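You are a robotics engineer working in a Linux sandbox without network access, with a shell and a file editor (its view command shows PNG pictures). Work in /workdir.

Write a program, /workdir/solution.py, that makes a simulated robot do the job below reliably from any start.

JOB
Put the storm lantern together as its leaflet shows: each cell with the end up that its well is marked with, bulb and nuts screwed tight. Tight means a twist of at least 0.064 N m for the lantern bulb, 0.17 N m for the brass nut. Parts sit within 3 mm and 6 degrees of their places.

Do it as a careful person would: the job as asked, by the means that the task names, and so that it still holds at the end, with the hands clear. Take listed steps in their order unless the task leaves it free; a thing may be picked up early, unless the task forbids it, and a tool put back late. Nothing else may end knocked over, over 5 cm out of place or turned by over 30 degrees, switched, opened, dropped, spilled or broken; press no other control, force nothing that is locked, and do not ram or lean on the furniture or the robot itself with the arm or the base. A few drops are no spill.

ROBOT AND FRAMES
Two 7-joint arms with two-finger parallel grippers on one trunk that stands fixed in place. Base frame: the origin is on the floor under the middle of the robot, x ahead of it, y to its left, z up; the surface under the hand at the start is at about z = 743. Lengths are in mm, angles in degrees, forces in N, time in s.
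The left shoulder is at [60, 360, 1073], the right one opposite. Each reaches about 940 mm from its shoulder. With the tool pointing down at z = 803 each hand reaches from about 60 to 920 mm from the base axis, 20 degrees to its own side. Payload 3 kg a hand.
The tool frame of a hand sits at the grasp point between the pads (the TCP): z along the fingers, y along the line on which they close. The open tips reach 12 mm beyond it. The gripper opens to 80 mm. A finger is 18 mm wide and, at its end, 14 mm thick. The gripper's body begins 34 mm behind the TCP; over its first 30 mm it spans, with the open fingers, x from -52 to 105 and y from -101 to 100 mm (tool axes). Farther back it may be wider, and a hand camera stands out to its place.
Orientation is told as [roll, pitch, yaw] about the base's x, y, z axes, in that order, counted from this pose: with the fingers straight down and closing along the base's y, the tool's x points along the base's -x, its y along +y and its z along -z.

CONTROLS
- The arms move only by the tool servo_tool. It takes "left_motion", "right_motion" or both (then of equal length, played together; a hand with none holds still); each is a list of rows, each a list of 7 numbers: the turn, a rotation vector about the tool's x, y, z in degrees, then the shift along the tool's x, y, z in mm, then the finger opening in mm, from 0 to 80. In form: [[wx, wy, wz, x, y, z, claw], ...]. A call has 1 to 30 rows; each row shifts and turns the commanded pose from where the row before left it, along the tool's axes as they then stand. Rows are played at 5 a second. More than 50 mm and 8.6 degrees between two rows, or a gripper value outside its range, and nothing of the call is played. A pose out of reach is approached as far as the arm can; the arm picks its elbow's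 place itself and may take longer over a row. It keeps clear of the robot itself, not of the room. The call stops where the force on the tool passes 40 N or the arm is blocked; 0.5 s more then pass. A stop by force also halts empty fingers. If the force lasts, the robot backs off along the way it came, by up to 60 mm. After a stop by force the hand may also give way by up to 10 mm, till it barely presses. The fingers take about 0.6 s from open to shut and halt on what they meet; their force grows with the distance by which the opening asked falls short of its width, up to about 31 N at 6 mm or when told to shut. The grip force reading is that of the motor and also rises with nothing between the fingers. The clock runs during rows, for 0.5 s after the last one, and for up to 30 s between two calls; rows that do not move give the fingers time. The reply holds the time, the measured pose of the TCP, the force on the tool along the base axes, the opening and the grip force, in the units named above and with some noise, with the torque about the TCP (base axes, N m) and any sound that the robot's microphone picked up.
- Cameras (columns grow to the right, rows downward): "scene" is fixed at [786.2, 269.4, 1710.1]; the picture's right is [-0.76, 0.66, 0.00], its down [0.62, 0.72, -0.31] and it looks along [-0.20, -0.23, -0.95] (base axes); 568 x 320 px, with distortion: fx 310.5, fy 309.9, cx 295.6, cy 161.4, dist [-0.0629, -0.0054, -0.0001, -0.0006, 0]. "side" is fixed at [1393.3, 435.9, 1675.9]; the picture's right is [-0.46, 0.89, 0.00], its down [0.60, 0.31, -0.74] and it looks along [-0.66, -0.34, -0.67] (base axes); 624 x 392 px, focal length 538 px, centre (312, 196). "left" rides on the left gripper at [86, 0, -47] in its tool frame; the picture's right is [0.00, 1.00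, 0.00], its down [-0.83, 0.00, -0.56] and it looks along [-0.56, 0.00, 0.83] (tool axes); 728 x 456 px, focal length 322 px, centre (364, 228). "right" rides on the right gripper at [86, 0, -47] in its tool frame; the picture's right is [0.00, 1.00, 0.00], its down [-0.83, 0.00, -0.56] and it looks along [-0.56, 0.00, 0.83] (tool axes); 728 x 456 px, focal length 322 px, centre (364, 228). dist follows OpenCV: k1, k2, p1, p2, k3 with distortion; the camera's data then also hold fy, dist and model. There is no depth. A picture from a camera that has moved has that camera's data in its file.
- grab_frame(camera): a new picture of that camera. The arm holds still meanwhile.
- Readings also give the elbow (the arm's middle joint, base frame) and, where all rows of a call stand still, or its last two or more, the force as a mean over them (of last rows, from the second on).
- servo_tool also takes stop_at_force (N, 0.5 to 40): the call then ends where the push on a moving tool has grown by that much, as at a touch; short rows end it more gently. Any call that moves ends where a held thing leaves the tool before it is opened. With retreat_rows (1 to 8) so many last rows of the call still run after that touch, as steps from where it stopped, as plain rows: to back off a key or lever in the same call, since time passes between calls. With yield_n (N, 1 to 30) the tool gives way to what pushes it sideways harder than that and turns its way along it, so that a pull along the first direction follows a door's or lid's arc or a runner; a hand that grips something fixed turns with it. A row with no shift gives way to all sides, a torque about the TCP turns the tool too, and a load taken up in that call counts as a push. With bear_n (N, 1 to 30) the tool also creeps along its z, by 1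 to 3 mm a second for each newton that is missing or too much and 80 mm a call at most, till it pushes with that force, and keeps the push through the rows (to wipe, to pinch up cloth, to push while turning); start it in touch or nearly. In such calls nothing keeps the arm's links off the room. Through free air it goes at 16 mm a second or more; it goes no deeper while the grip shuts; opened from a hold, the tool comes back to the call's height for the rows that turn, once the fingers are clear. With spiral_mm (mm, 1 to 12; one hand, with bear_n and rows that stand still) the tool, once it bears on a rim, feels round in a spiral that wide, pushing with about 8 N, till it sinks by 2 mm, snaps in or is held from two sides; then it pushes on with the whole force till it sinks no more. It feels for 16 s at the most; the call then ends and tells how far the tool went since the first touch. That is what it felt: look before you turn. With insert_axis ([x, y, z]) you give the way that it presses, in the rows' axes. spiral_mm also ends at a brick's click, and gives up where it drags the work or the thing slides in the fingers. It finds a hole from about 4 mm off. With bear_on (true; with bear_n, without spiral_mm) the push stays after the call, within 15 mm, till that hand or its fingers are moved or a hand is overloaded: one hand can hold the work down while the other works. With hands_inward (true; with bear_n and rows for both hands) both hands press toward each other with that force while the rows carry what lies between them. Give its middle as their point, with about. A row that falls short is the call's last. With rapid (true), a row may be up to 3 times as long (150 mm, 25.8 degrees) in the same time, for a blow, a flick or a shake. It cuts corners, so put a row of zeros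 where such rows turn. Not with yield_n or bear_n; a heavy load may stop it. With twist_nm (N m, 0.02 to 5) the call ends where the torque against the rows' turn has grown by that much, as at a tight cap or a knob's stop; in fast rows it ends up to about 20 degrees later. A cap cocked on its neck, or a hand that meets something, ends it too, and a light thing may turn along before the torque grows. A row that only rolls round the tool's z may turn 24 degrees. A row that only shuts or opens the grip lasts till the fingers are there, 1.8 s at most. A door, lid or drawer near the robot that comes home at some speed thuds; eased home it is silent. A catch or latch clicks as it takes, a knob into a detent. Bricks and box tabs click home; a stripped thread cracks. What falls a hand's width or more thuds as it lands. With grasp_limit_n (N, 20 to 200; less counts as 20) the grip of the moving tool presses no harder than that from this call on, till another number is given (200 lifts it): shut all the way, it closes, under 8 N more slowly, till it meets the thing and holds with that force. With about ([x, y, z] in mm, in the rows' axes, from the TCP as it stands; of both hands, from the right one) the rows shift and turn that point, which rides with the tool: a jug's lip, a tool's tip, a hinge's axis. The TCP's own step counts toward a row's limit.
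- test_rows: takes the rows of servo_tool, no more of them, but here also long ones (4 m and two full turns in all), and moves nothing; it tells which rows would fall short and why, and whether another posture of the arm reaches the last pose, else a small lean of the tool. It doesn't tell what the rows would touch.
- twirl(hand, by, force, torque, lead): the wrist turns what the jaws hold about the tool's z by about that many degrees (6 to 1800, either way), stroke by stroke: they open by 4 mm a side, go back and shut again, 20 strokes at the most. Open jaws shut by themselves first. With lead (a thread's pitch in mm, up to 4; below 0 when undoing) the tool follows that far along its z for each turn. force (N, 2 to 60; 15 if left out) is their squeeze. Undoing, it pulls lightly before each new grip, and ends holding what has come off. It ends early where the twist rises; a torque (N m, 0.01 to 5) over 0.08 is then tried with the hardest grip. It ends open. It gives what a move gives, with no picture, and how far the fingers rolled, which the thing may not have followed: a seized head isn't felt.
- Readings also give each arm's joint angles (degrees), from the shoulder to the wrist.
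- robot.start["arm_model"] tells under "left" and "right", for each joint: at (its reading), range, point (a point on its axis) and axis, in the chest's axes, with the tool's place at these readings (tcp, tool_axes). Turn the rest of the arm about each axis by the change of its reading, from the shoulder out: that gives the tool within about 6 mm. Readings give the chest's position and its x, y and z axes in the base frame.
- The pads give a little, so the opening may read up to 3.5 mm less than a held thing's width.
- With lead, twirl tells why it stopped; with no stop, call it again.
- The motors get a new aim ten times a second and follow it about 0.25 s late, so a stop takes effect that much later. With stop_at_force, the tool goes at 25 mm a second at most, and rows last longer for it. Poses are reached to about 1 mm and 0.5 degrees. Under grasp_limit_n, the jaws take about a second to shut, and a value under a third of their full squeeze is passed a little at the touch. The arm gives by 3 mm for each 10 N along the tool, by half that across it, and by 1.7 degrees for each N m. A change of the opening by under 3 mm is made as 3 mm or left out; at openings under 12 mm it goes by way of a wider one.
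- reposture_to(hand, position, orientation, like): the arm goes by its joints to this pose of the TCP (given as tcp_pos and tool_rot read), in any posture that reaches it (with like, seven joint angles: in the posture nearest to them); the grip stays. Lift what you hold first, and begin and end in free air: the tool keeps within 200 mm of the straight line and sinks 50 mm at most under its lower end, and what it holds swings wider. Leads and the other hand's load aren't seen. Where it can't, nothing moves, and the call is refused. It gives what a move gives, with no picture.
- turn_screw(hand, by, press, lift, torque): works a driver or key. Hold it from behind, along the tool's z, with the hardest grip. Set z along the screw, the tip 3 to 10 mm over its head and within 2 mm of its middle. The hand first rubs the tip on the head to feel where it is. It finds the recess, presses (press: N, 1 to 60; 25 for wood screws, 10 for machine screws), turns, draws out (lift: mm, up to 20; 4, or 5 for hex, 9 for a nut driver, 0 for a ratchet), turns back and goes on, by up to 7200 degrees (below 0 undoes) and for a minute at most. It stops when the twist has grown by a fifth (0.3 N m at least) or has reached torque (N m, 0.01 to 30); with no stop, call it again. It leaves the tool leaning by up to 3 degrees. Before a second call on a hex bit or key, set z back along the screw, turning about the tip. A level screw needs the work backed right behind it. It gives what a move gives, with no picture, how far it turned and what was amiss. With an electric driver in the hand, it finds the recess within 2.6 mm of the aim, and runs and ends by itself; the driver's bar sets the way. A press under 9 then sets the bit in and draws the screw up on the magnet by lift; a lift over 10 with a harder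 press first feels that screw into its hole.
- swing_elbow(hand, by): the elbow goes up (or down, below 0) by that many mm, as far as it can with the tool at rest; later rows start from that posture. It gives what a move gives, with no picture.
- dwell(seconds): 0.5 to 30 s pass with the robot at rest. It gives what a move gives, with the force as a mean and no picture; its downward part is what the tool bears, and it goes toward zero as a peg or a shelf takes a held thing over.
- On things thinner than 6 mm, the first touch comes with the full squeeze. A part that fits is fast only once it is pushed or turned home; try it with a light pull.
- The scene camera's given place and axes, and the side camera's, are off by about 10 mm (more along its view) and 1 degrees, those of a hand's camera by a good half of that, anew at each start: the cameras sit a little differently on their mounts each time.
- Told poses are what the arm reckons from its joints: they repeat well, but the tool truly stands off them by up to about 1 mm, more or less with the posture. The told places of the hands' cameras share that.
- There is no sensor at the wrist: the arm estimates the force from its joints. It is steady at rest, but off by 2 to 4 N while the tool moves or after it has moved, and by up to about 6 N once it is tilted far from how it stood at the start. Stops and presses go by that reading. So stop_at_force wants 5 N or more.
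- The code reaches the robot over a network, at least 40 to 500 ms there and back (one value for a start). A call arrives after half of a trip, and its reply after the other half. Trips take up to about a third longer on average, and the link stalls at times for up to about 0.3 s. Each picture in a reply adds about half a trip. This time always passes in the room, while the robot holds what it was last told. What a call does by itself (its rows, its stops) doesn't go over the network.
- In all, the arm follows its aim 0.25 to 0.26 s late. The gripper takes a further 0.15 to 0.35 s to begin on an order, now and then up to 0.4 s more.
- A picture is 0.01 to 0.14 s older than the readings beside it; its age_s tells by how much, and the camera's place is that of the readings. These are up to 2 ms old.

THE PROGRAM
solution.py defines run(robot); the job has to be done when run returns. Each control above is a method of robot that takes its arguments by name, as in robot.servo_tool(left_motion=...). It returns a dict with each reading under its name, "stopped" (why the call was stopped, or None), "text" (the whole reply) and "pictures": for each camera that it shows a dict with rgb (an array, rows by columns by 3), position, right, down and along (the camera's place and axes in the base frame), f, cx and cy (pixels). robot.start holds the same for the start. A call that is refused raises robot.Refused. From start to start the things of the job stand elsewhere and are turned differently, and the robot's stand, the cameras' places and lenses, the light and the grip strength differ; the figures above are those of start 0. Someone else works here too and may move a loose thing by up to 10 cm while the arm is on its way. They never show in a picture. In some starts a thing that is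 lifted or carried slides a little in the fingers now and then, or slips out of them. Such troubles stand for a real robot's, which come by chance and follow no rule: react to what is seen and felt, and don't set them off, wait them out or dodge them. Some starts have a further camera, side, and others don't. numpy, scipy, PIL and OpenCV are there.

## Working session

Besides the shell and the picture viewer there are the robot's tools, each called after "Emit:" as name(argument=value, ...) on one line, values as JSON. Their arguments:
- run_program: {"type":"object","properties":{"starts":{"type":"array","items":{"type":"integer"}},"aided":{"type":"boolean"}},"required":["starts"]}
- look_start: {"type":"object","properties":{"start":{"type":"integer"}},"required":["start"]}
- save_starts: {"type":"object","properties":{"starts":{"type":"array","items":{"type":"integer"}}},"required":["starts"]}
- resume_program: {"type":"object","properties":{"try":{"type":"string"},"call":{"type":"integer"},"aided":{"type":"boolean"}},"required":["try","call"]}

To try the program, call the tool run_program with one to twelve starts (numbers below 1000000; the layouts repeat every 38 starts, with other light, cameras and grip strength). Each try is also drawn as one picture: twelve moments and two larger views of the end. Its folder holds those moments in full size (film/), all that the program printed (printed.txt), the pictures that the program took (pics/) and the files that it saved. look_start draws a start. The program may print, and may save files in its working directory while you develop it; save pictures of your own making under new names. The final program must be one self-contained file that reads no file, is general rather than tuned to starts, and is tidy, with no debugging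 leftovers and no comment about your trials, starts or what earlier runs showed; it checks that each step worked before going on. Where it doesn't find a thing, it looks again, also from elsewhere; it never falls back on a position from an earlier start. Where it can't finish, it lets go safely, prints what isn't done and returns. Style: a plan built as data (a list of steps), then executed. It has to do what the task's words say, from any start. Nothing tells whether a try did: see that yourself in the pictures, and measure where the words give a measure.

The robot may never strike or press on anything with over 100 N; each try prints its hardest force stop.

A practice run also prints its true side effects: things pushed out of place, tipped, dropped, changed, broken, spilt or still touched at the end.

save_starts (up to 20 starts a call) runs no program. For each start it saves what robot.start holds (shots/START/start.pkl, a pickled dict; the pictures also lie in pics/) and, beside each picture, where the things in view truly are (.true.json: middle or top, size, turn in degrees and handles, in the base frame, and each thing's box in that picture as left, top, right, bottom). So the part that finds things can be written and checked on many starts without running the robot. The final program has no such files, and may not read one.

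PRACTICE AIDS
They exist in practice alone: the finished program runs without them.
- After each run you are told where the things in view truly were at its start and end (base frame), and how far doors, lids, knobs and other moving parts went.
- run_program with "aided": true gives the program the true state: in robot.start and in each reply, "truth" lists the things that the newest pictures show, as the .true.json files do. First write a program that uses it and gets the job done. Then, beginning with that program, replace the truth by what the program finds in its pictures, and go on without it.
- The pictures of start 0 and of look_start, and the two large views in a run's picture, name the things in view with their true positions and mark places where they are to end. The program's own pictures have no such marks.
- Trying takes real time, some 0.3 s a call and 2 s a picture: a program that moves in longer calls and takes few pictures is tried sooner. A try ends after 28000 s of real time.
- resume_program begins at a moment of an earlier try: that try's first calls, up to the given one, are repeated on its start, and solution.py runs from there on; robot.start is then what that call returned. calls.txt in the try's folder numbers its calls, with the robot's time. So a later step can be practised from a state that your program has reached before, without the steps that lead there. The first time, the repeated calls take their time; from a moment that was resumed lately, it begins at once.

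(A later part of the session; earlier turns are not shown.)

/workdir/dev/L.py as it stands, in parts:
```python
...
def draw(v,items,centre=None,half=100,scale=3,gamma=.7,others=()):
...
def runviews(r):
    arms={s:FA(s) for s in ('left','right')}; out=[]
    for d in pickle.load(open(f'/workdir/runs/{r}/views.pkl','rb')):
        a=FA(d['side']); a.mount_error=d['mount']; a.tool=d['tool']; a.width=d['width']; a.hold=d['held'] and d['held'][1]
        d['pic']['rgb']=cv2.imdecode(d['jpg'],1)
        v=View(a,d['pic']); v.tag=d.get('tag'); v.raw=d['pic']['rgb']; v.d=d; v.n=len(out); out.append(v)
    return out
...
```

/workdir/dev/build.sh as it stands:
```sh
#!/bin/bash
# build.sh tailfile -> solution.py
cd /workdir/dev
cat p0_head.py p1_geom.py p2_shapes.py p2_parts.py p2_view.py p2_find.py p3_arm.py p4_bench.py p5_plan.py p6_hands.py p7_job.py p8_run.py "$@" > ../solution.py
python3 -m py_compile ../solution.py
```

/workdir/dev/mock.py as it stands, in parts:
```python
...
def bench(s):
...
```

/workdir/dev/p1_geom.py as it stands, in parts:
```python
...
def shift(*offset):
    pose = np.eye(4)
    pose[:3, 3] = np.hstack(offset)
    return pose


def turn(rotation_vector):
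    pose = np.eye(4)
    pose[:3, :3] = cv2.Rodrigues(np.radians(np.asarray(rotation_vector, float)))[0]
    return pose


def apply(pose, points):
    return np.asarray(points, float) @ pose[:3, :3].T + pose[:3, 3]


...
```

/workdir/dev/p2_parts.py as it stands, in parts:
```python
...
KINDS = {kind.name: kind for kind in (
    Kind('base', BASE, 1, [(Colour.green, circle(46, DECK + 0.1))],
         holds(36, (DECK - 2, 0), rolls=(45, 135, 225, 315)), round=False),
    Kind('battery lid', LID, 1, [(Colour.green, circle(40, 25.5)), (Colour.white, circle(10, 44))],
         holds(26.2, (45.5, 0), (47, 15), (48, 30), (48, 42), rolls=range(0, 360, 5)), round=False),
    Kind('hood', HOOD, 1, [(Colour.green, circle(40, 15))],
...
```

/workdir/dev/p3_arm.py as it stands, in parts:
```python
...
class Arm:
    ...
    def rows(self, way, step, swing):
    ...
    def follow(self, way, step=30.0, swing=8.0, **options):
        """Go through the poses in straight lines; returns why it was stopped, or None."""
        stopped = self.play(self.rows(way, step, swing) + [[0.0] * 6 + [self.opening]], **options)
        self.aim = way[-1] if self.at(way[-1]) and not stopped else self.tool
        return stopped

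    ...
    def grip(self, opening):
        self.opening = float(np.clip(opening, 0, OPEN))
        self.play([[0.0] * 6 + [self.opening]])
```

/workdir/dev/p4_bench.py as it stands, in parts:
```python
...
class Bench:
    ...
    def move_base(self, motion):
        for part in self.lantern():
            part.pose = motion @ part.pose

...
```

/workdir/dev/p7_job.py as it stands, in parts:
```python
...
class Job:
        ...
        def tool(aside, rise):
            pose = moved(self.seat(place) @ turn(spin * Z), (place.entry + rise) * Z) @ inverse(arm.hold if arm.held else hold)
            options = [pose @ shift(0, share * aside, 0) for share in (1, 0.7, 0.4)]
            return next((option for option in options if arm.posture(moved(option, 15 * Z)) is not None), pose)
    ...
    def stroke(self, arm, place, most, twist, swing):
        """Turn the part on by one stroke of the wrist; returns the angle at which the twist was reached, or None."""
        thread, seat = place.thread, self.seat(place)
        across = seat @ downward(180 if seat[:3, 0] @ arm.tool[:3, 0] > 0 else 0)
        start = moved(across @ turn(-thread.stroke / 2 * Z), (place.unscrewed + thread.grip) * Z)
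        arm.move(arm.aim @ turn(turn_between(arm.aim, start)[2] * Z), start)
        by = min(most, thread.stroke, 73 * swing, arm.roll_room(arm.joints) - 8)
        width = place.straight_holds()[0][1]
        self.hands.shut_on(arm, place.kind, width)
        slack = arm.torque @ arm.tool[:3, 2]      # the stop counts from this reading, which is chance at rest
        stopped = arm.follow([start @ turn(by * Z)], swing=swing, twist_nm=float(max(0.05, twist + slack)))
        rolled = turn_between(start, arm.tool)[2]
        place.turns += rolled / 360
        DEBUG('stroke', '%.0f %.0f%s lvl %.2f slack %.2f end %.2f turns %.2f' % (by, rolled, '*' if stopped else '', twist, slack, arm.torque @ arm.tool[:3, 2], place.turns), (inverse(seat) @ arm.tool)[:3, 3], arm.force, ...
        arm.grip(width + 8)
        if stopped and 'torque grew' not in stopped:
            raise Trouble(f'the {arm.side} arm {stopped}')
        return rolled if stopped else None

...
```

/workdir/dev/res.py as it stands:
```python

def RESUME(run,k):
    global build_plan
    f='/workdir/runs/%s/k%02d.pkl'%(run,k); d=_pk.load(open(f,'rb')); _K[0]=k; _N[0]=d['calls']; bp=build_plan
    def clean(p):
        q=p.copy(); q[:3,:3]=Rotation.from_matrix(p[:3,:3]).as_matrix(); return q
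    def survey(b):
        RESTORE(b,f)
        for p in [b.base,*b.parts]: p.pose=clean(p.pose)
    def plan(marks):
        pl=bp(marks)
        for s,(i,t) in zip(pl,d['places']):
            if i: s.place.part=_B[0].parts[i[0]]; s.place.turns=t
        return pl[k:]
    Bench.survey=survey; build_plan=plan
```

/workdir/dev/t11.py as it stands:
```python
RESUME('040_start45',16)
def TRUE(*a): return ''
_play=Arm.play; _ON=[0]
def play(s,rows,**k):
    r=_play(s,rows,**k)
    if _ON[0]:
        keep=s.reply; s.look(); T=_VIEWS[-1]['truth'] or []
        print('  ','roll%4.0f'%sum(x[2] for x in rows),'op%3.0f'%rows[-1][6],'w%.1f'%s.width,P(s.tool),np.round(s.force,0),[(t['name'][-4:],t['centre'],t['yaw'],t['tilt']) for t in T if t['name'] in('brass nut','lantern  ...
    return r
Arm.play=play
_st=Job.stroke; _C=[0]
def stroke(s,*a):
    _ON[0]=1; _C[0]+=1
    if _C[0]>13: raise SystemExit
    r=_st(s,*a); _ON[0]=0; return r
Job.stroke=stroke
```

```bash
cd /workdir/dev; python3 - <<'E'
s=open('p7_job.py').read()
s=s.replace('''        stopped = arm.follow([start @ turn(by * Z)], swing=swing, twist_nm=float(max(0.05, twist + slack)))
''','''        end = start @ turn(by * Z)
        stopped = arm.follow([end], swing=swing, twist_nm=float(max(0.05, twist + slack)))
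        arm.aim = arm.aim if stopped else end
''')
s=s.replace('''        arm.grip(width + 8)
        if stopped and''','''        self.bench.move_base(shift((arm.tool - end)[:2, 3], 0))     # the lantern creeps, and draws the hand along
        arm.grip(width + 8)
        if stopped and''')
open('p7_job.py','w').write(s)
s=open('t11.py').read().replace('_C[0]>13','_C[0]>19').replace("    if _ON[0]:","    if _ON[0] and rows[-1][6]>0 and len(rows)==1:")
open('t11.py','w').write(s)
E
./build.sh dbg.py res.py t11.py
cat > /tmp/z.py <<'E'
exec(open('/workdir/dev/L.py').read())
V=runviews(sys.argv[1]); ims=[]
for n in map(int,sys.argv[2:]):
    v=V[n]; it=[(KINDS[v.d['held'][0]].shape,v.tool@v.d['held'][1])]
    a=draw(v,it,half=60,scale=3); b=draw(v,[],centre=apply(it[0][1],[0,0,it[0][0].height/2]),half=60,scale=3); ims.append(np.vstack([a,b]))
cv2.imwrite('/tmp/a.png',np.hstack(ims))
E
python3 /tmp/z.py 040_start45 105 120 122 127; sed -n 345,400p ../runs/040_start45/log.txt | cut -c1-150 | grep -v went
```

```text
1171 #127 regard brass nut [-0.02 -0.01 -0.04] [ 0.03 -0.02  0.02] 0.46
1171 #127 lantern [ 0.13  0.03 -0.04] [659.6 4.5 743.9|t0.1 y106.0] 0.69 4
1174 #128 regard brass nut [ 0.12 -0.   -0.05] [-0.08 -0.17 -0.03] 0.4
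1174 #128 regard brass nut [ 0.01 -0.02 -0.69] [0.24 2.96 0.1 ] 0.33
1174 #128 TROUBLE it does not show how the brass nut sits in the fingers @ regard:1619 < approach:1752 < enter:1789 < start_thread:1935 < attempt:2082
1178 #129 lantern [-0.16  0.27 -0.21] [659.4 4.2 743.7|t0.1 y105.9] 0.68 4
1180 #130 regard brass nut [ 0.26  0.04 -0.13] [-0.09 -1.14 -0.07] 0.49
1180 #130 lantern [0.19 0.03 0.2 ] [659.3 4.4 743.9|t0.1 y105.9] 0.68 4
1183 #131 regard brass nut [ 0.24  0.03 -0.07] [-0.07  0.08 -0.05] 0.44
1183 #131 regard brass nut [ 0.99  0.25 -0.78] [-0.2   0.13 -0.31] 0.48
1183 #131 lantern [0.02 0.01 0.01] [659.3 4.4 743.9|t0.1 y106.0] 0.69 4
1187 #131 down 10.5 stopped in row 9 (left hand):  14.32 [-1.1 -0.1  1.4]
1190 #131 run on 14.33 [-0.6  1.7  5.7] None
1193 #131 run on 14.32 [-1.1 -0.6  4.7] None
1197 #131 run on 14.32 [0.2 1.2 4.5] None
1201 #131 run on 14.32 [-2.7  0.4  4.9] None
1205 #131 run on 14.32 [-0.4  1.2  5. ] None
1205 #131 TROUBLE the brass nut does not get down to its thread @ start_thread:1946 < attempt:2082
1210 #132 lantern [-0.2  -0.1  -0.07] [659.4 4.3 743.8|t0.1 y106.0] 0.65 4
1213 #133 regard brass nut [ 0.15  0.24 -0.1 ] [-0.38 -0.96 -0.32] 0.46
1213 #133 lantern [ 0.34 -0.09  0.02] [659.4 4.6 743.8|t0.1 y105.9] 0.66 4
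1215 #134 regard brass nut [ 0.06 -0.06  0.12] [-0.06 -0.04  0.01] 0.45
1215 #134 regard brass nut [ 1.5  -0.63 -1.48] [0.49 0.32 0.65] 0.39
1215 #134 TROUBLE it does not show how the brass nut sits in the fingers @ regard:1619 < approach:1752 < enter:1789 < start_thread:1935 < attempt:2082
1231 #135 regard brass nut [-0.17  0.02  0.14] [-0.06  0.34 -0.04] 0.44
1231 #135 regard brass nut [-0.99 -0.63  0.32] [0.42 3.82 0.59] 0.39
1231 #135 TROUBLE it does not show how the brass nut sits in the fingers @ regard:1619 < put_down:1657 < empty:1705 < retire:1710 < attempt:2082
1249 #136 regard brass nut [-0.23 -0.11  0.18] [0.01 0.16 0.07] 0.45
1249 #136 regard brass nut [-1.32 -0.27  0.15] [0.27 5.52 0.25] 0.32
1249 #136 TROUBLE it does not show how the brass nut sits in the fingers @ regard:1619 < put_down:1657 < empty:1705 < retire:1710 < attempt:2082
1267 #137 regard brass nut [-0.16 -0.05  0.21] [0.01 0.1  0.03] 0.43
1267 #137 regard brass nut [-1.07 -0.57  0.59] [0.51 2.8  0.55] 0.42
1267 #137 TROUBLE it does not show how the brass nut sits in the fingers @ regard:1619 < put_down:1657 < empty:1705 < retire:1710 < attempt:2082
1284 #138 regard brass nut [-0.19 -0.09  0.19] [0.04 0.45 0.08] 0.4
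1284 #138 regard brass nut [-1.03 -0.55  0.46] [0.74 3.35 0.67] 0.36
1284 #138 TROUBLE it does not show how the brass nut sits in the fingers @ regard:1619 < put_down:1657 < empty:1705 < retire:1710 < attempt:2082
1302 #139 regard brass nut [-0.26 -0.07  0.31] [0.01 0.23 0.05] 0.45
1302 #139 regard brass nut [-1.31 -0.5   0.8 ] [0.54 2.77 0.53] 0.41
1302 #139 TROUBLE it does not show how the brass nut sits in the fingers @ regard:1619 < put_down:1657 < empty:1705 < retire:1710 < attempt:2082
```

View /tmp/a.png

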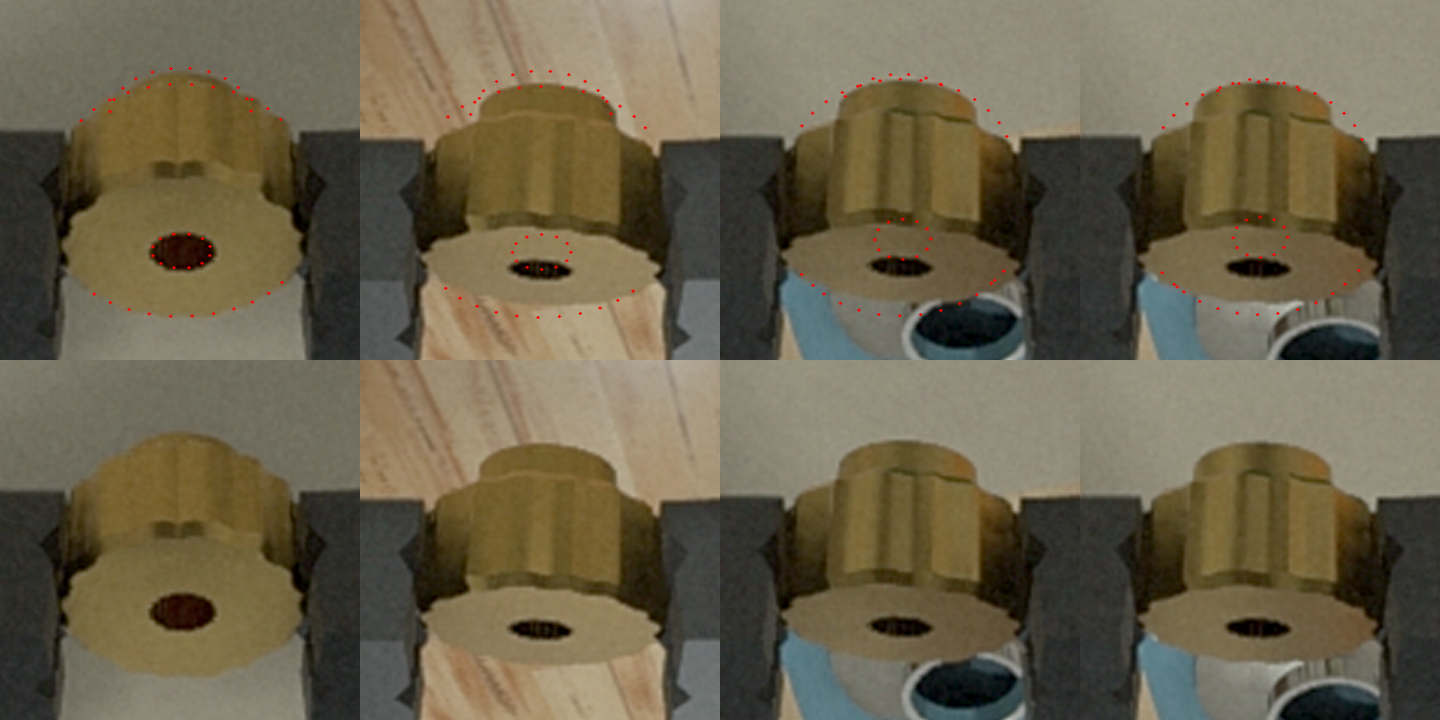

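Emit:
resume_program(try="040_start45", call=509, aided=true)

```text
start 45: the program ran to its end; ended at 1073 s after 124 calls; force stops 0; side effects: none; picture: runs/042_start45/film.png
truly, at the start (base frame, mm): lantern base middle [642.0, -23.0, 829.0], turned -91.0 degrees; lantern cell middle [868.0, 191.0, 774.0], turned -134.0 degrees; lantern cell middle [805.0, 120.0, 774.0], turned -44.0 degrees; lantern cell middle [872.0, 76.0, 774.0], turned 80.0 degrees; lantern cell middle [737.0, 110.0, 774.0], turned -66.0 degrees; battery lid middle [791.0, -36.0, 765.0], turned -179.0 degrees; reflector cone middle [623.0, 173.0, 751.0], turned 178.0 degrees; lantern globe middle [328.0, 161.0, 781.0], turned -179.0 degrees; lantern hood middle [408.0, -2.0, 770.0], turned -134.0 degrees; lantern bulb middle [655.0, 97.0, 758.0], turned -102.0 degrees; brass nut middle [686.0, 221.0, 750.0], turned 33.0 degrees; brass nut middle [540.0, 108.0, 751.0], turned 137.0 degrees; storm lantern leaflet middle [696.0, -329.0, 873.0], turned -169.0 degrees; spinner crank middle [750.0, -514.0, 1028.0], turned to 0.0 degrees (shut 0.0, open 360.0)
truly, at the end (base frame, mm): lantern base middle [642.0, -19.0, 829.0], turned -102.0 degrees; battery lid middle [642.0, -19.0, 813.0], turned 78.0 degrees; reflector cone middle [643.0, -19.0, 825.0], turned -33.0 degrees; lantern globe middle [643.0, -19.0, 855.0], turned -49.0 degrees; lantern hood middle [642.0, -19.0, 914.0], turned -102.0 degrees; lantern bulb middle [642.0, -19.0, 850.0], turned -49.0 degrees; brass nut middle [629.0, -80.0, 912.0], turned 116.0 degrees; brass nut middle [655.0, 41.0, 906.0], turned 84.0 degrees; storm lantern leaflet middle [696.0, -329.0, 873.0], turned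 -169.0 degrees; largest tier middle [965.0, -73.0, 756.0], turned 180.0 degrees; large tier middle [957.0, 147.0, 756.0], turned -180.0 degrees; spinner crank middle [750.0, -514.0, 1028.0], turned to 0.0 degrees (shut 0.0, open 360.0)
truly, parts that move: spinner crank turns from 0 (shut) to 360 (open) degrees: 0 at the start, 0 to 0 on the way, 0 at the end
real 433 cpu 3
```

```bash
cd /workdir; sed "s/'//g; s/\.0,/,/g; s/\.0]/]/g" runs/042_start45/log.txt | cut -c1-190 | sed 's/(hood[^)]*), //' | head -64
```

```text
885 #-1 STEP run the first nut down k16 call 509
890 #-1 stroke 128 128 lvl 0.46 slack 0.13 end 0.07 turns 0.36 [ 1.4   0.06 26.95] [-1.4  2.5  0.5] 23.2 
   roll   0 op 32 w32.2 [651.6 37.5 925.9|t179.4 y17.7] [-1. -0.  1.] [(base, [643, -22, 829], -99, 0), ( nut, [653, 40, 912], -60, 0)]
897 #0 stroke 128 128 lvl 0.46 slack -0.06 end -0.07 turns 0.71 [ 0.96 -1.5  26.57] [0.5 2.9 0.8] 23.8 
   roll   0 op 32 w32.8 [652.3 38.5 925.6|t179.1 y17.6] [-1.  1.  1.] [(base, [643, -21, 829], -99, 0), ( nut, [653, 40, 911], 172, 0)]
904 #1 stroke 128 128 lvl 0.46 slack -0.04 end -0.01 turns 1.07 [ 0.55  0.56 26.55] [-2.8  1.6  0.8] 23.8 
   roll   0 op 32 w32.8 [653.1 40.0 925.3|t179.3 y17.4] [1. 0. 0.] [(base, [643, -20, 829], -101, 0), ( nut, [654, 41, 911], 43, 0)]
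912 #2 stroke 128 128 lvl 0.46 slack -0.08 end 0.00 turns 1.43 [ 0.79 -0.42 25.56] [3.8 4.4 0.8] 23.5 
   roll   0 op 32 w32.5 [653.2 40.3 924.6|t179.3 y17.7] [1. 1. 0.] [(base, [642, -20, 829], -101, 0), ( nut, [654, 41, 910], -86, 0)]
919 #3 stroke 128 128 lvl 0.46 slack -0.09 end -0.02 turns 1.78 [ 0.14  0.59 25.66] [-0.6  2.3  1.8] 23.2 
   roll   0 op 32 w32.2 [653.7 40.5 924.7|t179.4 y17.6] [0. 2. 2.] [(base, [642, -20, 829], -101, 0), ( nut, [654, 41, 910], 147, 0)]
927 #4 stroke 128 128 lvl 0.46 slack -0.06 end -0.09 turns 2.14 [-2.000e-02  2.700e-01  2.536e+01] [-0.7  0.8  0.9] 23.8 
   roll   0 op 32 w31.8 [653.6 40.5 924.2|t179.1 y17.5] [ 0. -1.  1.] [(base, [642, -20, 829], -101, 0), ( nut, [654, 41, 910], 18, 0)]
934 #5 stroke 128 128 lvl 0.46 slack 0.08 end 0.04 turns 2.49 [ 0.48 -0.37 24.86] [-0.5  1.8  0.7] 23.5 
   roll   0 op 32 w32.5 [654.2 40.7 923.8|t179.3 y17.5] [0. 1. 1.] [(base, [642, -20, 829], -101, 0), ( nut, [654, 41, 909], -111, 0)]
942 #6 stroke 128 128 lvl 0.46 slack 0.04 end 0.11 turns 2.85 [ 0.25 -0.2  24.56] [-1.3  0.1  0.8] 23.2 
   roll   0 op 32 w32.2 [654.5 40.9 923.5|t179.4 y17.6] [-0. -0.  1.] [(base, [642, -20, 829], -101, 0), ( nut, [654, 41, 909], 121, 0)]
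948 #7 stroke 128 128 lvl 0.46 slack 0.04 end -0.04 turns 3.20 [ 0.43  0.63 23.95] [-2.1  0.7  1.3] 23.5 
   roll   0 op 32 w32.5 [654.5 41.3 922.7|t179.2 y17.6] [-1.  0.  1.] [(base, [642, -19, 829], -102, 0), ( nut, [655, 42, 909], -6, 0)]
956 #8 stroke 128 128 lvl 0.46 slack -0.11 end 0.03 turns 3.56 [ 2.000e-02 -4.000e-02  2.386e+01] [-0.6  0.9  1.2] 23.8 
   roll   0 op 32 w31.8 [654.3 41.2 922.8|t179.4 y17.7] [0. 0. 1.] [(base, [642, -19, 829], -102, 0), ( nut, [655, 42, 908], -134, 0)]
963 #9 stroke 128 128 lvl 0.46 slack -0.09 end -0.03 turns 3.92 [ 0.57 -0.37 23.06] [1.1 0.  0.6] 23.5 
   roll   0 op 32 w32.5 [654.8 41.6 922.0|t179.1 y17.5] [0. 0. 1.] [(base, [642, -19, 829], -102, 0), ( nut, [655, 42, 908], 97, 0)]
970 #10 stroke 128 128 lvl 0.46 slack -0.10 end -0.10 turns 4.27 [-0.07  0.55 23.06] [-1.6 -2.2  0.7] 23.2 
   roll   0 op 32 w32.2 [654.8 42.1 921.2|t179.2 y17.5] [-0. -1.  1.] [(base, [642, -19, 829], -102, 0), ( nut, [655, 42, 908], -31, 0)]
978 #11 stroke 128 128 lvl 0.46 slack 0.09 end -0.04 turns 4.63 [-0.36  0.4  22.86] [ 1.  -1.7  1.7] 23.8 
   roll   0 op 32 w32.8 [654.5 41.5 921.4|t179.5 y17.4] [1. 1. 2.] [(base, [642, -19, 829], -102, 0), ( nut, [655, 42, 907], -159, 0)]
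986 #12 stroke 128 128 lvl 0.46 slack -0.11 end 0.10 turns 4.98 [ 0.65 -0.27 21.56] [-0.1  0.1  2.3] 24.0 
   roll   0 op 32 w32.0 [654.6 40.5 921.4|t179.2 y17.4] [1. 0. 2.] [(base, [642, -19, 829], -102, 0), ( nut, [655, 42, 907], 72, 0)]
994 #13 stroke 128 128 lvl 0.46 slack 0.11 end 0.01 turns 5.34 [ 0.05 -0.36 20.96] [-1.9  1.3  1.1] 23.5 
   roll   0 op 32 w32.5 [655.2 41.5 920.0|t179.2 y17.5] [-1.  0.  1.] [(base, [642, -19, 829], -102, 0), ( nut, [655, 42, 907], -56, 0)]
1000 #14 stroke 40 40 lvl 0.46 slack 0.05 end 0.07 turns 5.45 [ 0.28  0.18 21.06] [-0.9 -1.1  1.5] 23.8 
   roll   0 op 32 w32.8 [655.4 41.7 920.1|t179.1 y105.3] [-0. -1.  2.] [(base, [642, -19, 829], -102, 0), ( nut, [655, 42, 906], -96, 0)]
1011 #15 stroke 110 110 lvl 0.40 slack 0.08 end -0.03 turns 5.75 [-2.000e-02  1.400e-01  2.096e+01] [-1.4 -0.1  2. ] 24.0 
   roll   0 op 32 w32.0 [655.6 41.7 920.2|t179.2 y35.9] [-1. -0.  2.] [(base, [642, -19, 829], -102, 0), ( nut, [655, 42, 906], 154, 0)]
1020 #16 stroke 70 70 lvl 0.40 slack 0.03 end -0.10 turns 5.95 [-0.42  0.08 21.16] [-1.9  1.2  3.8] 23.2 
   roll   0 op 32 w32.2 [655.3 41.5 919.6|t179.0 y75.1] [-1.  2.  1.] [(base, [642, -19, 829], -102, 0), ( nut, [655, 42, 906], 84, 0)]
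1023 #18 lantern [-0.89  2.57  0.14] [642.4 -20.0 744.4|t0.2 y78] 0.69 11
1023 #18 inspect brass nut 0.71 0.16 1.0
1023 #18 STEP set the second nut on its rod k17 call 602
1023 #18 route brass nut left [685.6 220.4 742.7|t0.0 y0] 7.28 24.2 False False
1030 #18 went left [15, 23, -3, 105, 2, 52, 86] [685.7 220.1 949.4|t179.8 y-105.1] 0.49
1030 #19 pick look brass nut [685.4 220.5 742.6|t0.0 y-0] 0.55
1037 #20 pick look brass nut [685.4 220.4 744.0|t0.0 y-0] 0.62
1042 #20 closed brass nut 23.8 39.1 [-0.5  0.5  1.3]
1043 #21 regard brass nut [-0.55  0.15  0.45] [ 0.22  5.65 -0.03] 0.52
1050 #21 went left [37, 32, 1, 89, -1, 54, 0] [629.1 -79.2 980.1|t173.9 y141.8] 0.61
1050 #22 lantern [ 0.54 -0.11 -0.1 ] [642.7 -19.5 744.3|t0.1 y77.6] 0.75 4
1052 #23 regard brass nut [-1.62  0.25  0.94] [ 0.33  4.63 -0.14] 0.51
1052 #23 lantern [ 0.1  -0.23 -0.16] [642.9 -19.5 744.1|t0.1 y77.5] 0.75 4
1054 #24 regard brass nut [-1.11  0.1   0.47] [ 0.69  2.55 -0.38] 0.68
1054 #24 lantern [-0.01  0.56  0.11] [642.4 -19.3 744.2|t0.1 y77.6] 0.7 4
1059 #24 down 10.5 None 10.8 [-0.9  0.2  2. ]
1062 #24 run on 6.11 [-2.9  0.   3.6] None
1063 #24 STEP run the second nut down k18 call 627
1070 #24 stroke 128 128 lvl 0.46 slack -0.03 end 0.09 turns 0.36 [-0.06 -0.54 26.43] [-1.3  0.4  0.8] 23.5 
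   roll   0 op 32 w32.5 [629.7 -80.2 925.9|t179.9 y13.3] [-2.  1.  1.] [(base, [642, -19, 829], -102, 0), ( nut, [629, -80, 912], 116, 0), ( nut, [655, 41, 
```

```bash
cd /workdir; grep -n "survey\|search\|verify\|TROUBLE" runs/040_start43/log.txt | cut -c1-260 | head -50; echo; grep -n "STEP set the first nut" -A400 runs/040_start40/log.txt | grep -v "went\|stroke" | cut -c1-170 | head -120
```

```text
24:75 #19 survey [612.2 -52.6 742.8|t0.0 y3.6] [(' lid', 0.79, 3), ('hood', 0.81, 3), ('lobe', 0.7, 3), ('cell', 0.87, 3), ('cell', 0.87, 3), ('cell', 0.84, 3), ('cell', 0.82, 3), ('bulb', 0.92, 3), ('cone', 0.8, 3), (' nut', 0.87, 3), ('tand', 0.77, 3)]
42:142 #35 TROUBLE the brass nut is not in sight @ search:1200 < survey:1110 < attempt:2082
66:226 #55 survey [612.3 -52.5 742.4|t0.1 y3.7] [(' lid', 0.76, 3), ('hood', 0.77, 3), ('lobe', 0.74, 3), ('cell', 0.87, 3), ('cell', 0.87, 3), ('cell', 0.86, 3), ('cell', 0.8, 3), ('bulb', 0.77, 3), ('cone', 0.79, 3), (' nut', 0.83, 3), ('tand', 0.83, 3)]
84:297 #71 TROUBLE the brass nut is not in sight @ search:1200 < survey:1110 < attempt:2082
108:380 #91 survey [612.4 -52.5 742.6|t0.0 y3.7] [(' lid', 0.79, 3), ('hood', 0.81, 3), ('lobe', 0.74, 3), ('cell', 0.86, 3), ('cell', 0.86, 3), ('cell', 0.84, 3), ('cell', 0.79, 3), ('bulb', 0.69, 3), ('cone', 0.79, 3), (' nut', 0.85, 3), ('tand', 0.82, 3)]
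118:421 #99 search brass nut 440 [392.5 219.6 742.1|t0.0 y0.0] 0.49 3
122:435 #101 verify brass nut [391.0 218.9 742.1|t0.0 y0.0] 0.53 2
123:435 #101 survey [1, -1, 1, -1] [(' lid', '[786.2 -13.2 742.4|t0.3 y1.0]'), ('hood', '[413.7 -8.0 741.9|t0.1 y77.1]'), ('lobe', '[457.7 128.2 742.8|t0.0 y0.0]'), ('cell', '[825.5 91.3 744.1|t0.1 y-0.0]'), ('cell', '[740.4 104.6 744.1|t0.3 y0.0]'), ('cell', 
400:1493 #193 search brass nut 230 [393.8 218.0 748.0|t41.7 y96.0] 0.74 1
403:1498 #195 verify brass nut [392.5 218.9 747.8|t41.8 y96.0] 0.79 2

275:911 #109 STEP set the first nut on its rod k15 call 507
276-911 #109 route brass nut left [486.7 164.9 743.1|t0.0 y-0.0] 7.41 24.2 False False
278-923 #110 pick look brass nut [486.7 164.0 743.1|t0.0 y-0.0] 0.88
279-932 #111 pick look brass nut [486.7 163.9 742.5|t0.0 y-0.0] 0.75
280-937 #111 closed brass nut 23.8 33.0 [-2.1 -1.1  2.9]
281-938 #112 regard brass nut [0.13 0.08 0.19] [-0.06 -1.05 -0.  ] 0.71
282-938 #112 CALL 522 servo_tool stopped in row 6 (left hand): the held thing left the tool; the commanded pose is now the measured one ['heard: thud']
283-940 #112 TROUBLE the left arm stopped in row 6 (left hand): the held thing left the tool; the commanded pose is now the measured one @ rise:986 < travel:1011 < go:103
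287-948 #115 search brass nut 230 [445.3 175.0 742.1|t0.0 y0.0] 0.83 3
290-954 #117 verify brass nut [444.8 175.0 741.7|t0.0 y-0.0] 0.75 2
291-954 #117 route brass nut left [645.0 74.0 742.6|t0.0 y0.0] 8.12 24.2 False False
293-959 #118 pick look brass nut [645.7 74.5 742.7|t0.0 y0.0] 0.9
294-969 #118 short left [0.85 0.06 0.85] [ 0.1  -0.01 -0.  ] [ 2.590e+01  3.970e+01  1.000e-01  1.031e+02 -3.000e-01  3.730e+01
295-  2.630e+01] [ 25.98  39.71   0.   103.03  -0.    37.26  25.99] 0]]
296-969 #119 pick look brass nut [645.3 73.7 742.1|t0.0 y0.0] 0.58
297-973 #119 closed brass nut 23.8 32.9 [-2.8 -1.3  1.9]
298-974 #120 regard brass nut [-0.21 -0.23 -0.23] [ 0.23 -1.11  0.01] 0.68
300-979 #121 lantern [-0.23  0.67  0.02] [500.0 -62.0 743.1|t0.2 y163.4] 0.64 4
301-980 #122 regard brass nut [ 0.07 -0.05  0.05] [ 0.05 -0.2   0.01] 0.74
302-980 #122 lantern [-0.02  0.02 -0.02] [500.0 -62.1 743.1|t0.2 y163.5] 0.63 4
303-985 #123 regard brass nut [0.04 0.03 0.02] [-0.   -0.03 -0.  ] 0.74
304-985 #123 lantern [-0.09 -0.07  0.19] [500.1 -62.0 743.3|t0.2 y163.4] 0.61 4
305-989 #123 down 10.5 None 10.45 [-2.6 -0.8  0.5]
306-992 #123 run on 5.65 [-2.4  1.2  5.5] None
307-994 #123 STEP run the first nut down k16 call 559
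323-1123 #123 short left [0.56 0.85 0.17] [-0.06  0.02 -0.04] [ 41.4  13.3   5.6 125.8  -2.3  40.7  95.9] [ 46.8   13.2    0.   125.86  -0.29  40.81  94.46] 0]]
327-1153 #124 lantern [ 1.91  0.92 -0.43] [498.0 -62.4 742.8|t0.1 y162.6] 0.66 4
328-1153 #124 inspect brass nut 0.67 -0.6 1.0
329-1153 #124 STEP set the second nut on its rod k17 call 648
330-1153 #124 route brass nut left [444.8 175.0 741.7|t0.0 y-0.0] 9.11 24.2 False False
332-1157 #125 pick look brass nut [445.6 176.1 741.6|t0.0 y-0.0] 0.62
333-1167 #126 not confirmed brass nut [445.6 176.1 741.6|t0.0 y-0.0] [446.6 177.6 741.6|t0.0 y0.0] 0.37
334-1167 #126 pick look brass nut [445.6 176.1 741.6|t0.0 y-0.0] 0.37
338-1176 #129 search brass nut 230 [450.2 179.5 748.0|t40.8 y-132.0] 0.52 2
341-1181 #131 verify brass nut [448.8 180.3 748.0|t44.9 y-131.9] 0.68 2
342-1181 #131 route brass nut left [448.8 180.3 748.0|t44.9 y-131.9] 14.46 24.2 False False
344-1185 #132 pick look brass nut [450.6 180.8 748.2|t48.5 y-131.7] 0.77
345-1194 #133 not confirmed brass nut [450.6 180.8 748.2|t48.5 y-131.7] [450.6 180.8 748.2|t49.2 y-131.7] 0.44
346-1194 #133 pick look brass nut [450.6 180.8 748.2|t48.5 y-131.7] 0.44
350-1203 #136 search brass nut 230 [445.8 175.3 759.4|t180.0 y180.0] 0.76 1
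353-1208 #138 verify brass nut [445.1 175.3 759.1|t180.0 y180.0] 0.33 2
354-1208 #138 search brass nut 230 [243.4 -37.5 750.4|t62.0 y180.0] 0.56 2
358-1216 #140 verify brass nut [243.2 -37.1 750.6|t64.4 y-180.0] 0.1 2
367-1234 #148 search brass nut 440 [445.7 175.0 742.7|t0.0 y-0.0] 0.69 1
371-1247 #150 verify brass nut [444.6 174.9 742.5|t0.0 y-0.0] 0.74 2
372-1247 #150 route brass nut left [444.6 174.9 742.5|t0.0 y-0.0] 9.14 24.2 False False
374-1251 #151 pick look brass nut [445.2 175.3 742.5|t0.0 y0.0] 0.58
375-1261 #151 short left [0.97 0.13 0.38] [-0.21  0.   -0.1 ] [ 23.4  14.8   1.8 150.5  -2.1  14.6 102.1] [ 25.6   14.84   0.   150.25   0.    14.92 100.6 ] 0]]
376-1261 #152 not confirmed brass nut [445.2 175.3 742.5|t0.0 y0.0] [446.2 176.9 742.4|t0.0 y0.0] 0.33
377-1261 #152 pick look brass nut [445.2 175.3 742.5|t0.0 y0.0] 0.33
381-1270 #155 search brass nut 230 [445.3 175.3 757.7|t180.0 y180.0] 0.7 2
384-1275 #157 verify brass nut [445.1 175.6 757.5|t180.0 y-180.0] 0.42 2
385-1275 #157 search brass nut 230 [243.1 -31.1 750.4|t62.0 y-180.0] 0.56 2
389-1284 #159 verify brass nut [243.0 -30.1 750.6|t64.2 y-179.9] 0.1 2
398-1302 #167 search brass nut 440 [445.3 175.3 757.7|t180.0 y180.0] 0.7 2
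402-1315 #169 verify brass nut [445.4 175.2 757.7|t180.0 y-180.0] 0.42 2
412-1340 #177 search brass nut 440 [445.3 175.3 757.7|t180.0 y180.0] 0.7 2
416-1352 #179 verify brass nut [445.2 175.4 757.5|t180.0 y-180.0] 0.34 2
417-1352 #179 search brass nut 440 [229.2 -262.7 747.1|t30.3 y180.0] 0.45 3
421-1357 #181 verify brass nut [228.6 -262.1 746.9|t27.0 y179.6] 0.39 2
422-1357 #181 TROUBLE the brass nut is not in sight @ search:1200 < seek:1208 < close_in:1577 < pick:1584 < fetch:1679 < enter:1784 < start_thread:1935 < attempt:2082
431-1379 #189 search brass nut 440 [446.4 173.9 757.9|t180.0 y-180.0] 0.81 3
435-1392 #191 verify brass nut [445.1 175.4 758.1|t180.0 y180.0] 0.42 2
436-1392 #191 search brass nut 440 [464.4 358.8 752.1|t70.3 y96.0] 0.47 1
439-1394 #193 verify brass nut [462.7 359.7 752.4|t72.9 y96.2] 0.1 2
449-1418 #201 search brass nut 440 [444.9 175.0 742.9|t0.0 y-0.0] 0.84 3
453-1430 #203 verify brass nut [444.6 175.1 742.5|t0.0 y-0.0] 0.77 2
454-1430 #203 route brass nut left [444.6 175.1 742.5|t0.0 y-0.0] 9.11 24.2 False False
456-1434 #204 pick look brass nut [445.4 175.8 742.4|t0.0 y-0.0] 0.59
457-1442 #205 not confirmed brass nut [445.4 175.8 742.4|t0.0 y-0.0] [446.4 176.9 742.4|t0.0 y-0.0] 0.37
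458-1442 #205 pick look brass nut [445.4 175.8 742.4|t0.0 y-0.0] 0.37
462-1451 #208 search brass nut 230 [445.2 184.0 753.4|t70.4 y-84.0] 0.5 2
465-1456 #210 verify brass nut [443.2 183.3 752.7|t66.5 y-84.3] 0.61 2
466-1456 #210 route brass nut right [443.2 183.3 752.7|t66.5 y-84.3] 4.54 24.2 False True
469-1465 #211 pick look brass nut [443.8 183.4 752.5|t64.6 y-84.2] 0.49
470-1477 #212 not confirmed brass nut [443.8 183.4 752.5|t64.6 y-84.2] [443.8 186.2 752.4|t66.1 y-84.3] 0.3
471-1477 #212 pick look brass nut [443.8 183.4 752.5|t64.6 y-84.2] 0.3
476-1489 #215 search brass nut 230 [614.6 246.4 753.1|t76.1 y-180.0] 0.48 2
479-1494 #217 verify brass nut [611.7 245.7 753.2|t76.7 y180.0] 0.54 2
480-1494 #217 route brass nut left [611.7 245.7 753.2|t76.7 y180.0] 41.46 24.2 False True
482-1498 #218 not confirmed brass nut [611.7 245.7 753.2|t76.7 y180.0] [612.2 247.3 752.9|t74.0 y179.9] 0.24
483-1498 #218 pick look brass nut [611.7 245.7 753.2|t76.7 y180.0] 0.24
487-1504 #221 search brass nut 230 [446.9 175.4 742.2|t0.0 y0.0] 0.74 3
490-1510 #223 verify brass nut [444.6 175.0 741.8|t0.0 y-0.0] 0.73 2
491-1510 #223 route brass nut left [444.6 175.0 741.8|t0.0 y-0.0] 9.14 24.2 False False
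493-1514 #224 pick look brass nut [445.5 176.0 741.7|t0.0 y0.0] 0.58
494-1523 #225 not confirmed brass nut [445.5 176.0 741.7|t0.0 y0.0] [446.4 177.4 741.7|t0.0 y0.0] 0.36
495-1523 #225 pick look brass nut [445.5 176.0 741.7|t0.0 y0.0] 0.36
499-1532 #228 search brass nut 230 [445.2 175.4 757.7|t180.0 y180.0] 0.71 2
502-1537 #230 verify brass nut [445.5 175.5 757.7|t180.0 y180.0] 0.42 2
503-1537 #230 search brass nut 230 [566.4 246.8 752.8|t73.3 y0.0] 0.53 1
506-1540 #232 verify brass nut [565.3 246.2 753.3|t77.5 y0.6] 0.52 2
507-1540 #232 route brass nut left [565.3 246.2 753.3|t77.5 y0.6] 40.26 24.2 False True
509-1561 #233 not confirmed brass nut [565.3 246.2 753.3|t77.5 y0.6] [565.5 249.2 752.7|t72.6 y0.3] 0.26
510-1561 #233 pick look brass nut [565.3 246.2 753.3|t77.5 y0.6] 0.26
514-1570 #236 search brass nut 230 [445.4 175.4 759.3|t180.0 y180.0] 0.82 3
517-1577 #238 verify brass nut [444.9 175.1 759.1|t180.0 y-180.0] 0.26 2
518-1577 #238 search brass nut 230 [713.6 248.0 752.8|t72.9 y-12.0] 0.59 1
521-1580 #240 verify brass nut [714.5 248.1 752.7|t72.0 y-11.7] 0.51 2
522-1580 #240 route brass nut left [714.5 248.1 752.7|t72.0 y-11.7] 47.37 24.2 False True
524-1600 #241 not confirmed brass nut [714.5 248.1 752.7|t72.0 y-11.7] [717.7 249.6 752.5|t70.6 y-11.2] 0.24
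525-1600 #241 pick look brass nut [714.5 248.1 752.7|t72.0 y-11.7] 0.24
529-1610 #244 search brass nut 230 [635.5 247.6 755.4|t91.9 y-0.0] 0.46 3
532-1616 #246 verify brass nut [632.1 246.0 755.7|t94.3 y0.6] 0.61 2
533-1616 #246 route brass nut left [632.1 246.0 755.7|t94.3 y0.6] 39.19 24.2 False True
535-1632 #247 not confirmed brass nut [632.1 246.0 755.7|t94.3 y0.6] [632.0 245.5 755.0|t88.2 y-179.8] 0.43
536-1632 #247 pick look brass nut [632.1 246.0 755.7|t94.3 y0.6] 0.43
540-1639 #250 search brass nut 230 [445.4 175.3 759.3|t180.0 y180.0] 0.83 3
543-1645 #252 verify brass nut [445.0 175.2 759.2|t180.0 y-180.0] 0.41 2
553-1668 #260 search brass nut 440 [445.0 174.7 741.9|t0.0 y0.0] 0.73 3
557-1680 #262 verify brass nut [445.0 174.8 741.7|t0.0 y-0.0] 0.81 2
558-1680 #262 TROUBLE no hand can bring the brass nut to its place @ fetch:1684 < enter:1784 < start_thread:1935 < attempt:2082
559-1684 #262 route brass nut left [445.0 174.8 741.7|t0.0 y-0.0] 9.11 24.2 False False
561-1687 #263 pick look brass nut [445.5 175.9 741.6|t0.0 y-0.0] 0.56
562-1695 #264 not confirmed brass nut [445.5 175.9 741.6|t0.0 y-0.0] [446.4 177.8 741.6|t0.0 y-0.0] 0.35
563-1695 #264 pick look brass nut [445.5 175.9 741.6|t0.0 y-0.0] 0.35
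567-1704 #267 search brass nut 230 [243.5 -36.8 750.4|t61.7 y-180.0] 0.56 2
571-1715 #269 verify brass nut [243.1 -35.6 750.6|t63.8 y-180.0] 0.09 2
572-1715 #269 search brass nut 230 [445.1 174.2 759.0|t180.0 y-180.0] 0.67 1
576-1721 #271 verify brass nut [445.3 175.2 759.0|t180.0 y180.0] 0.34 2
```

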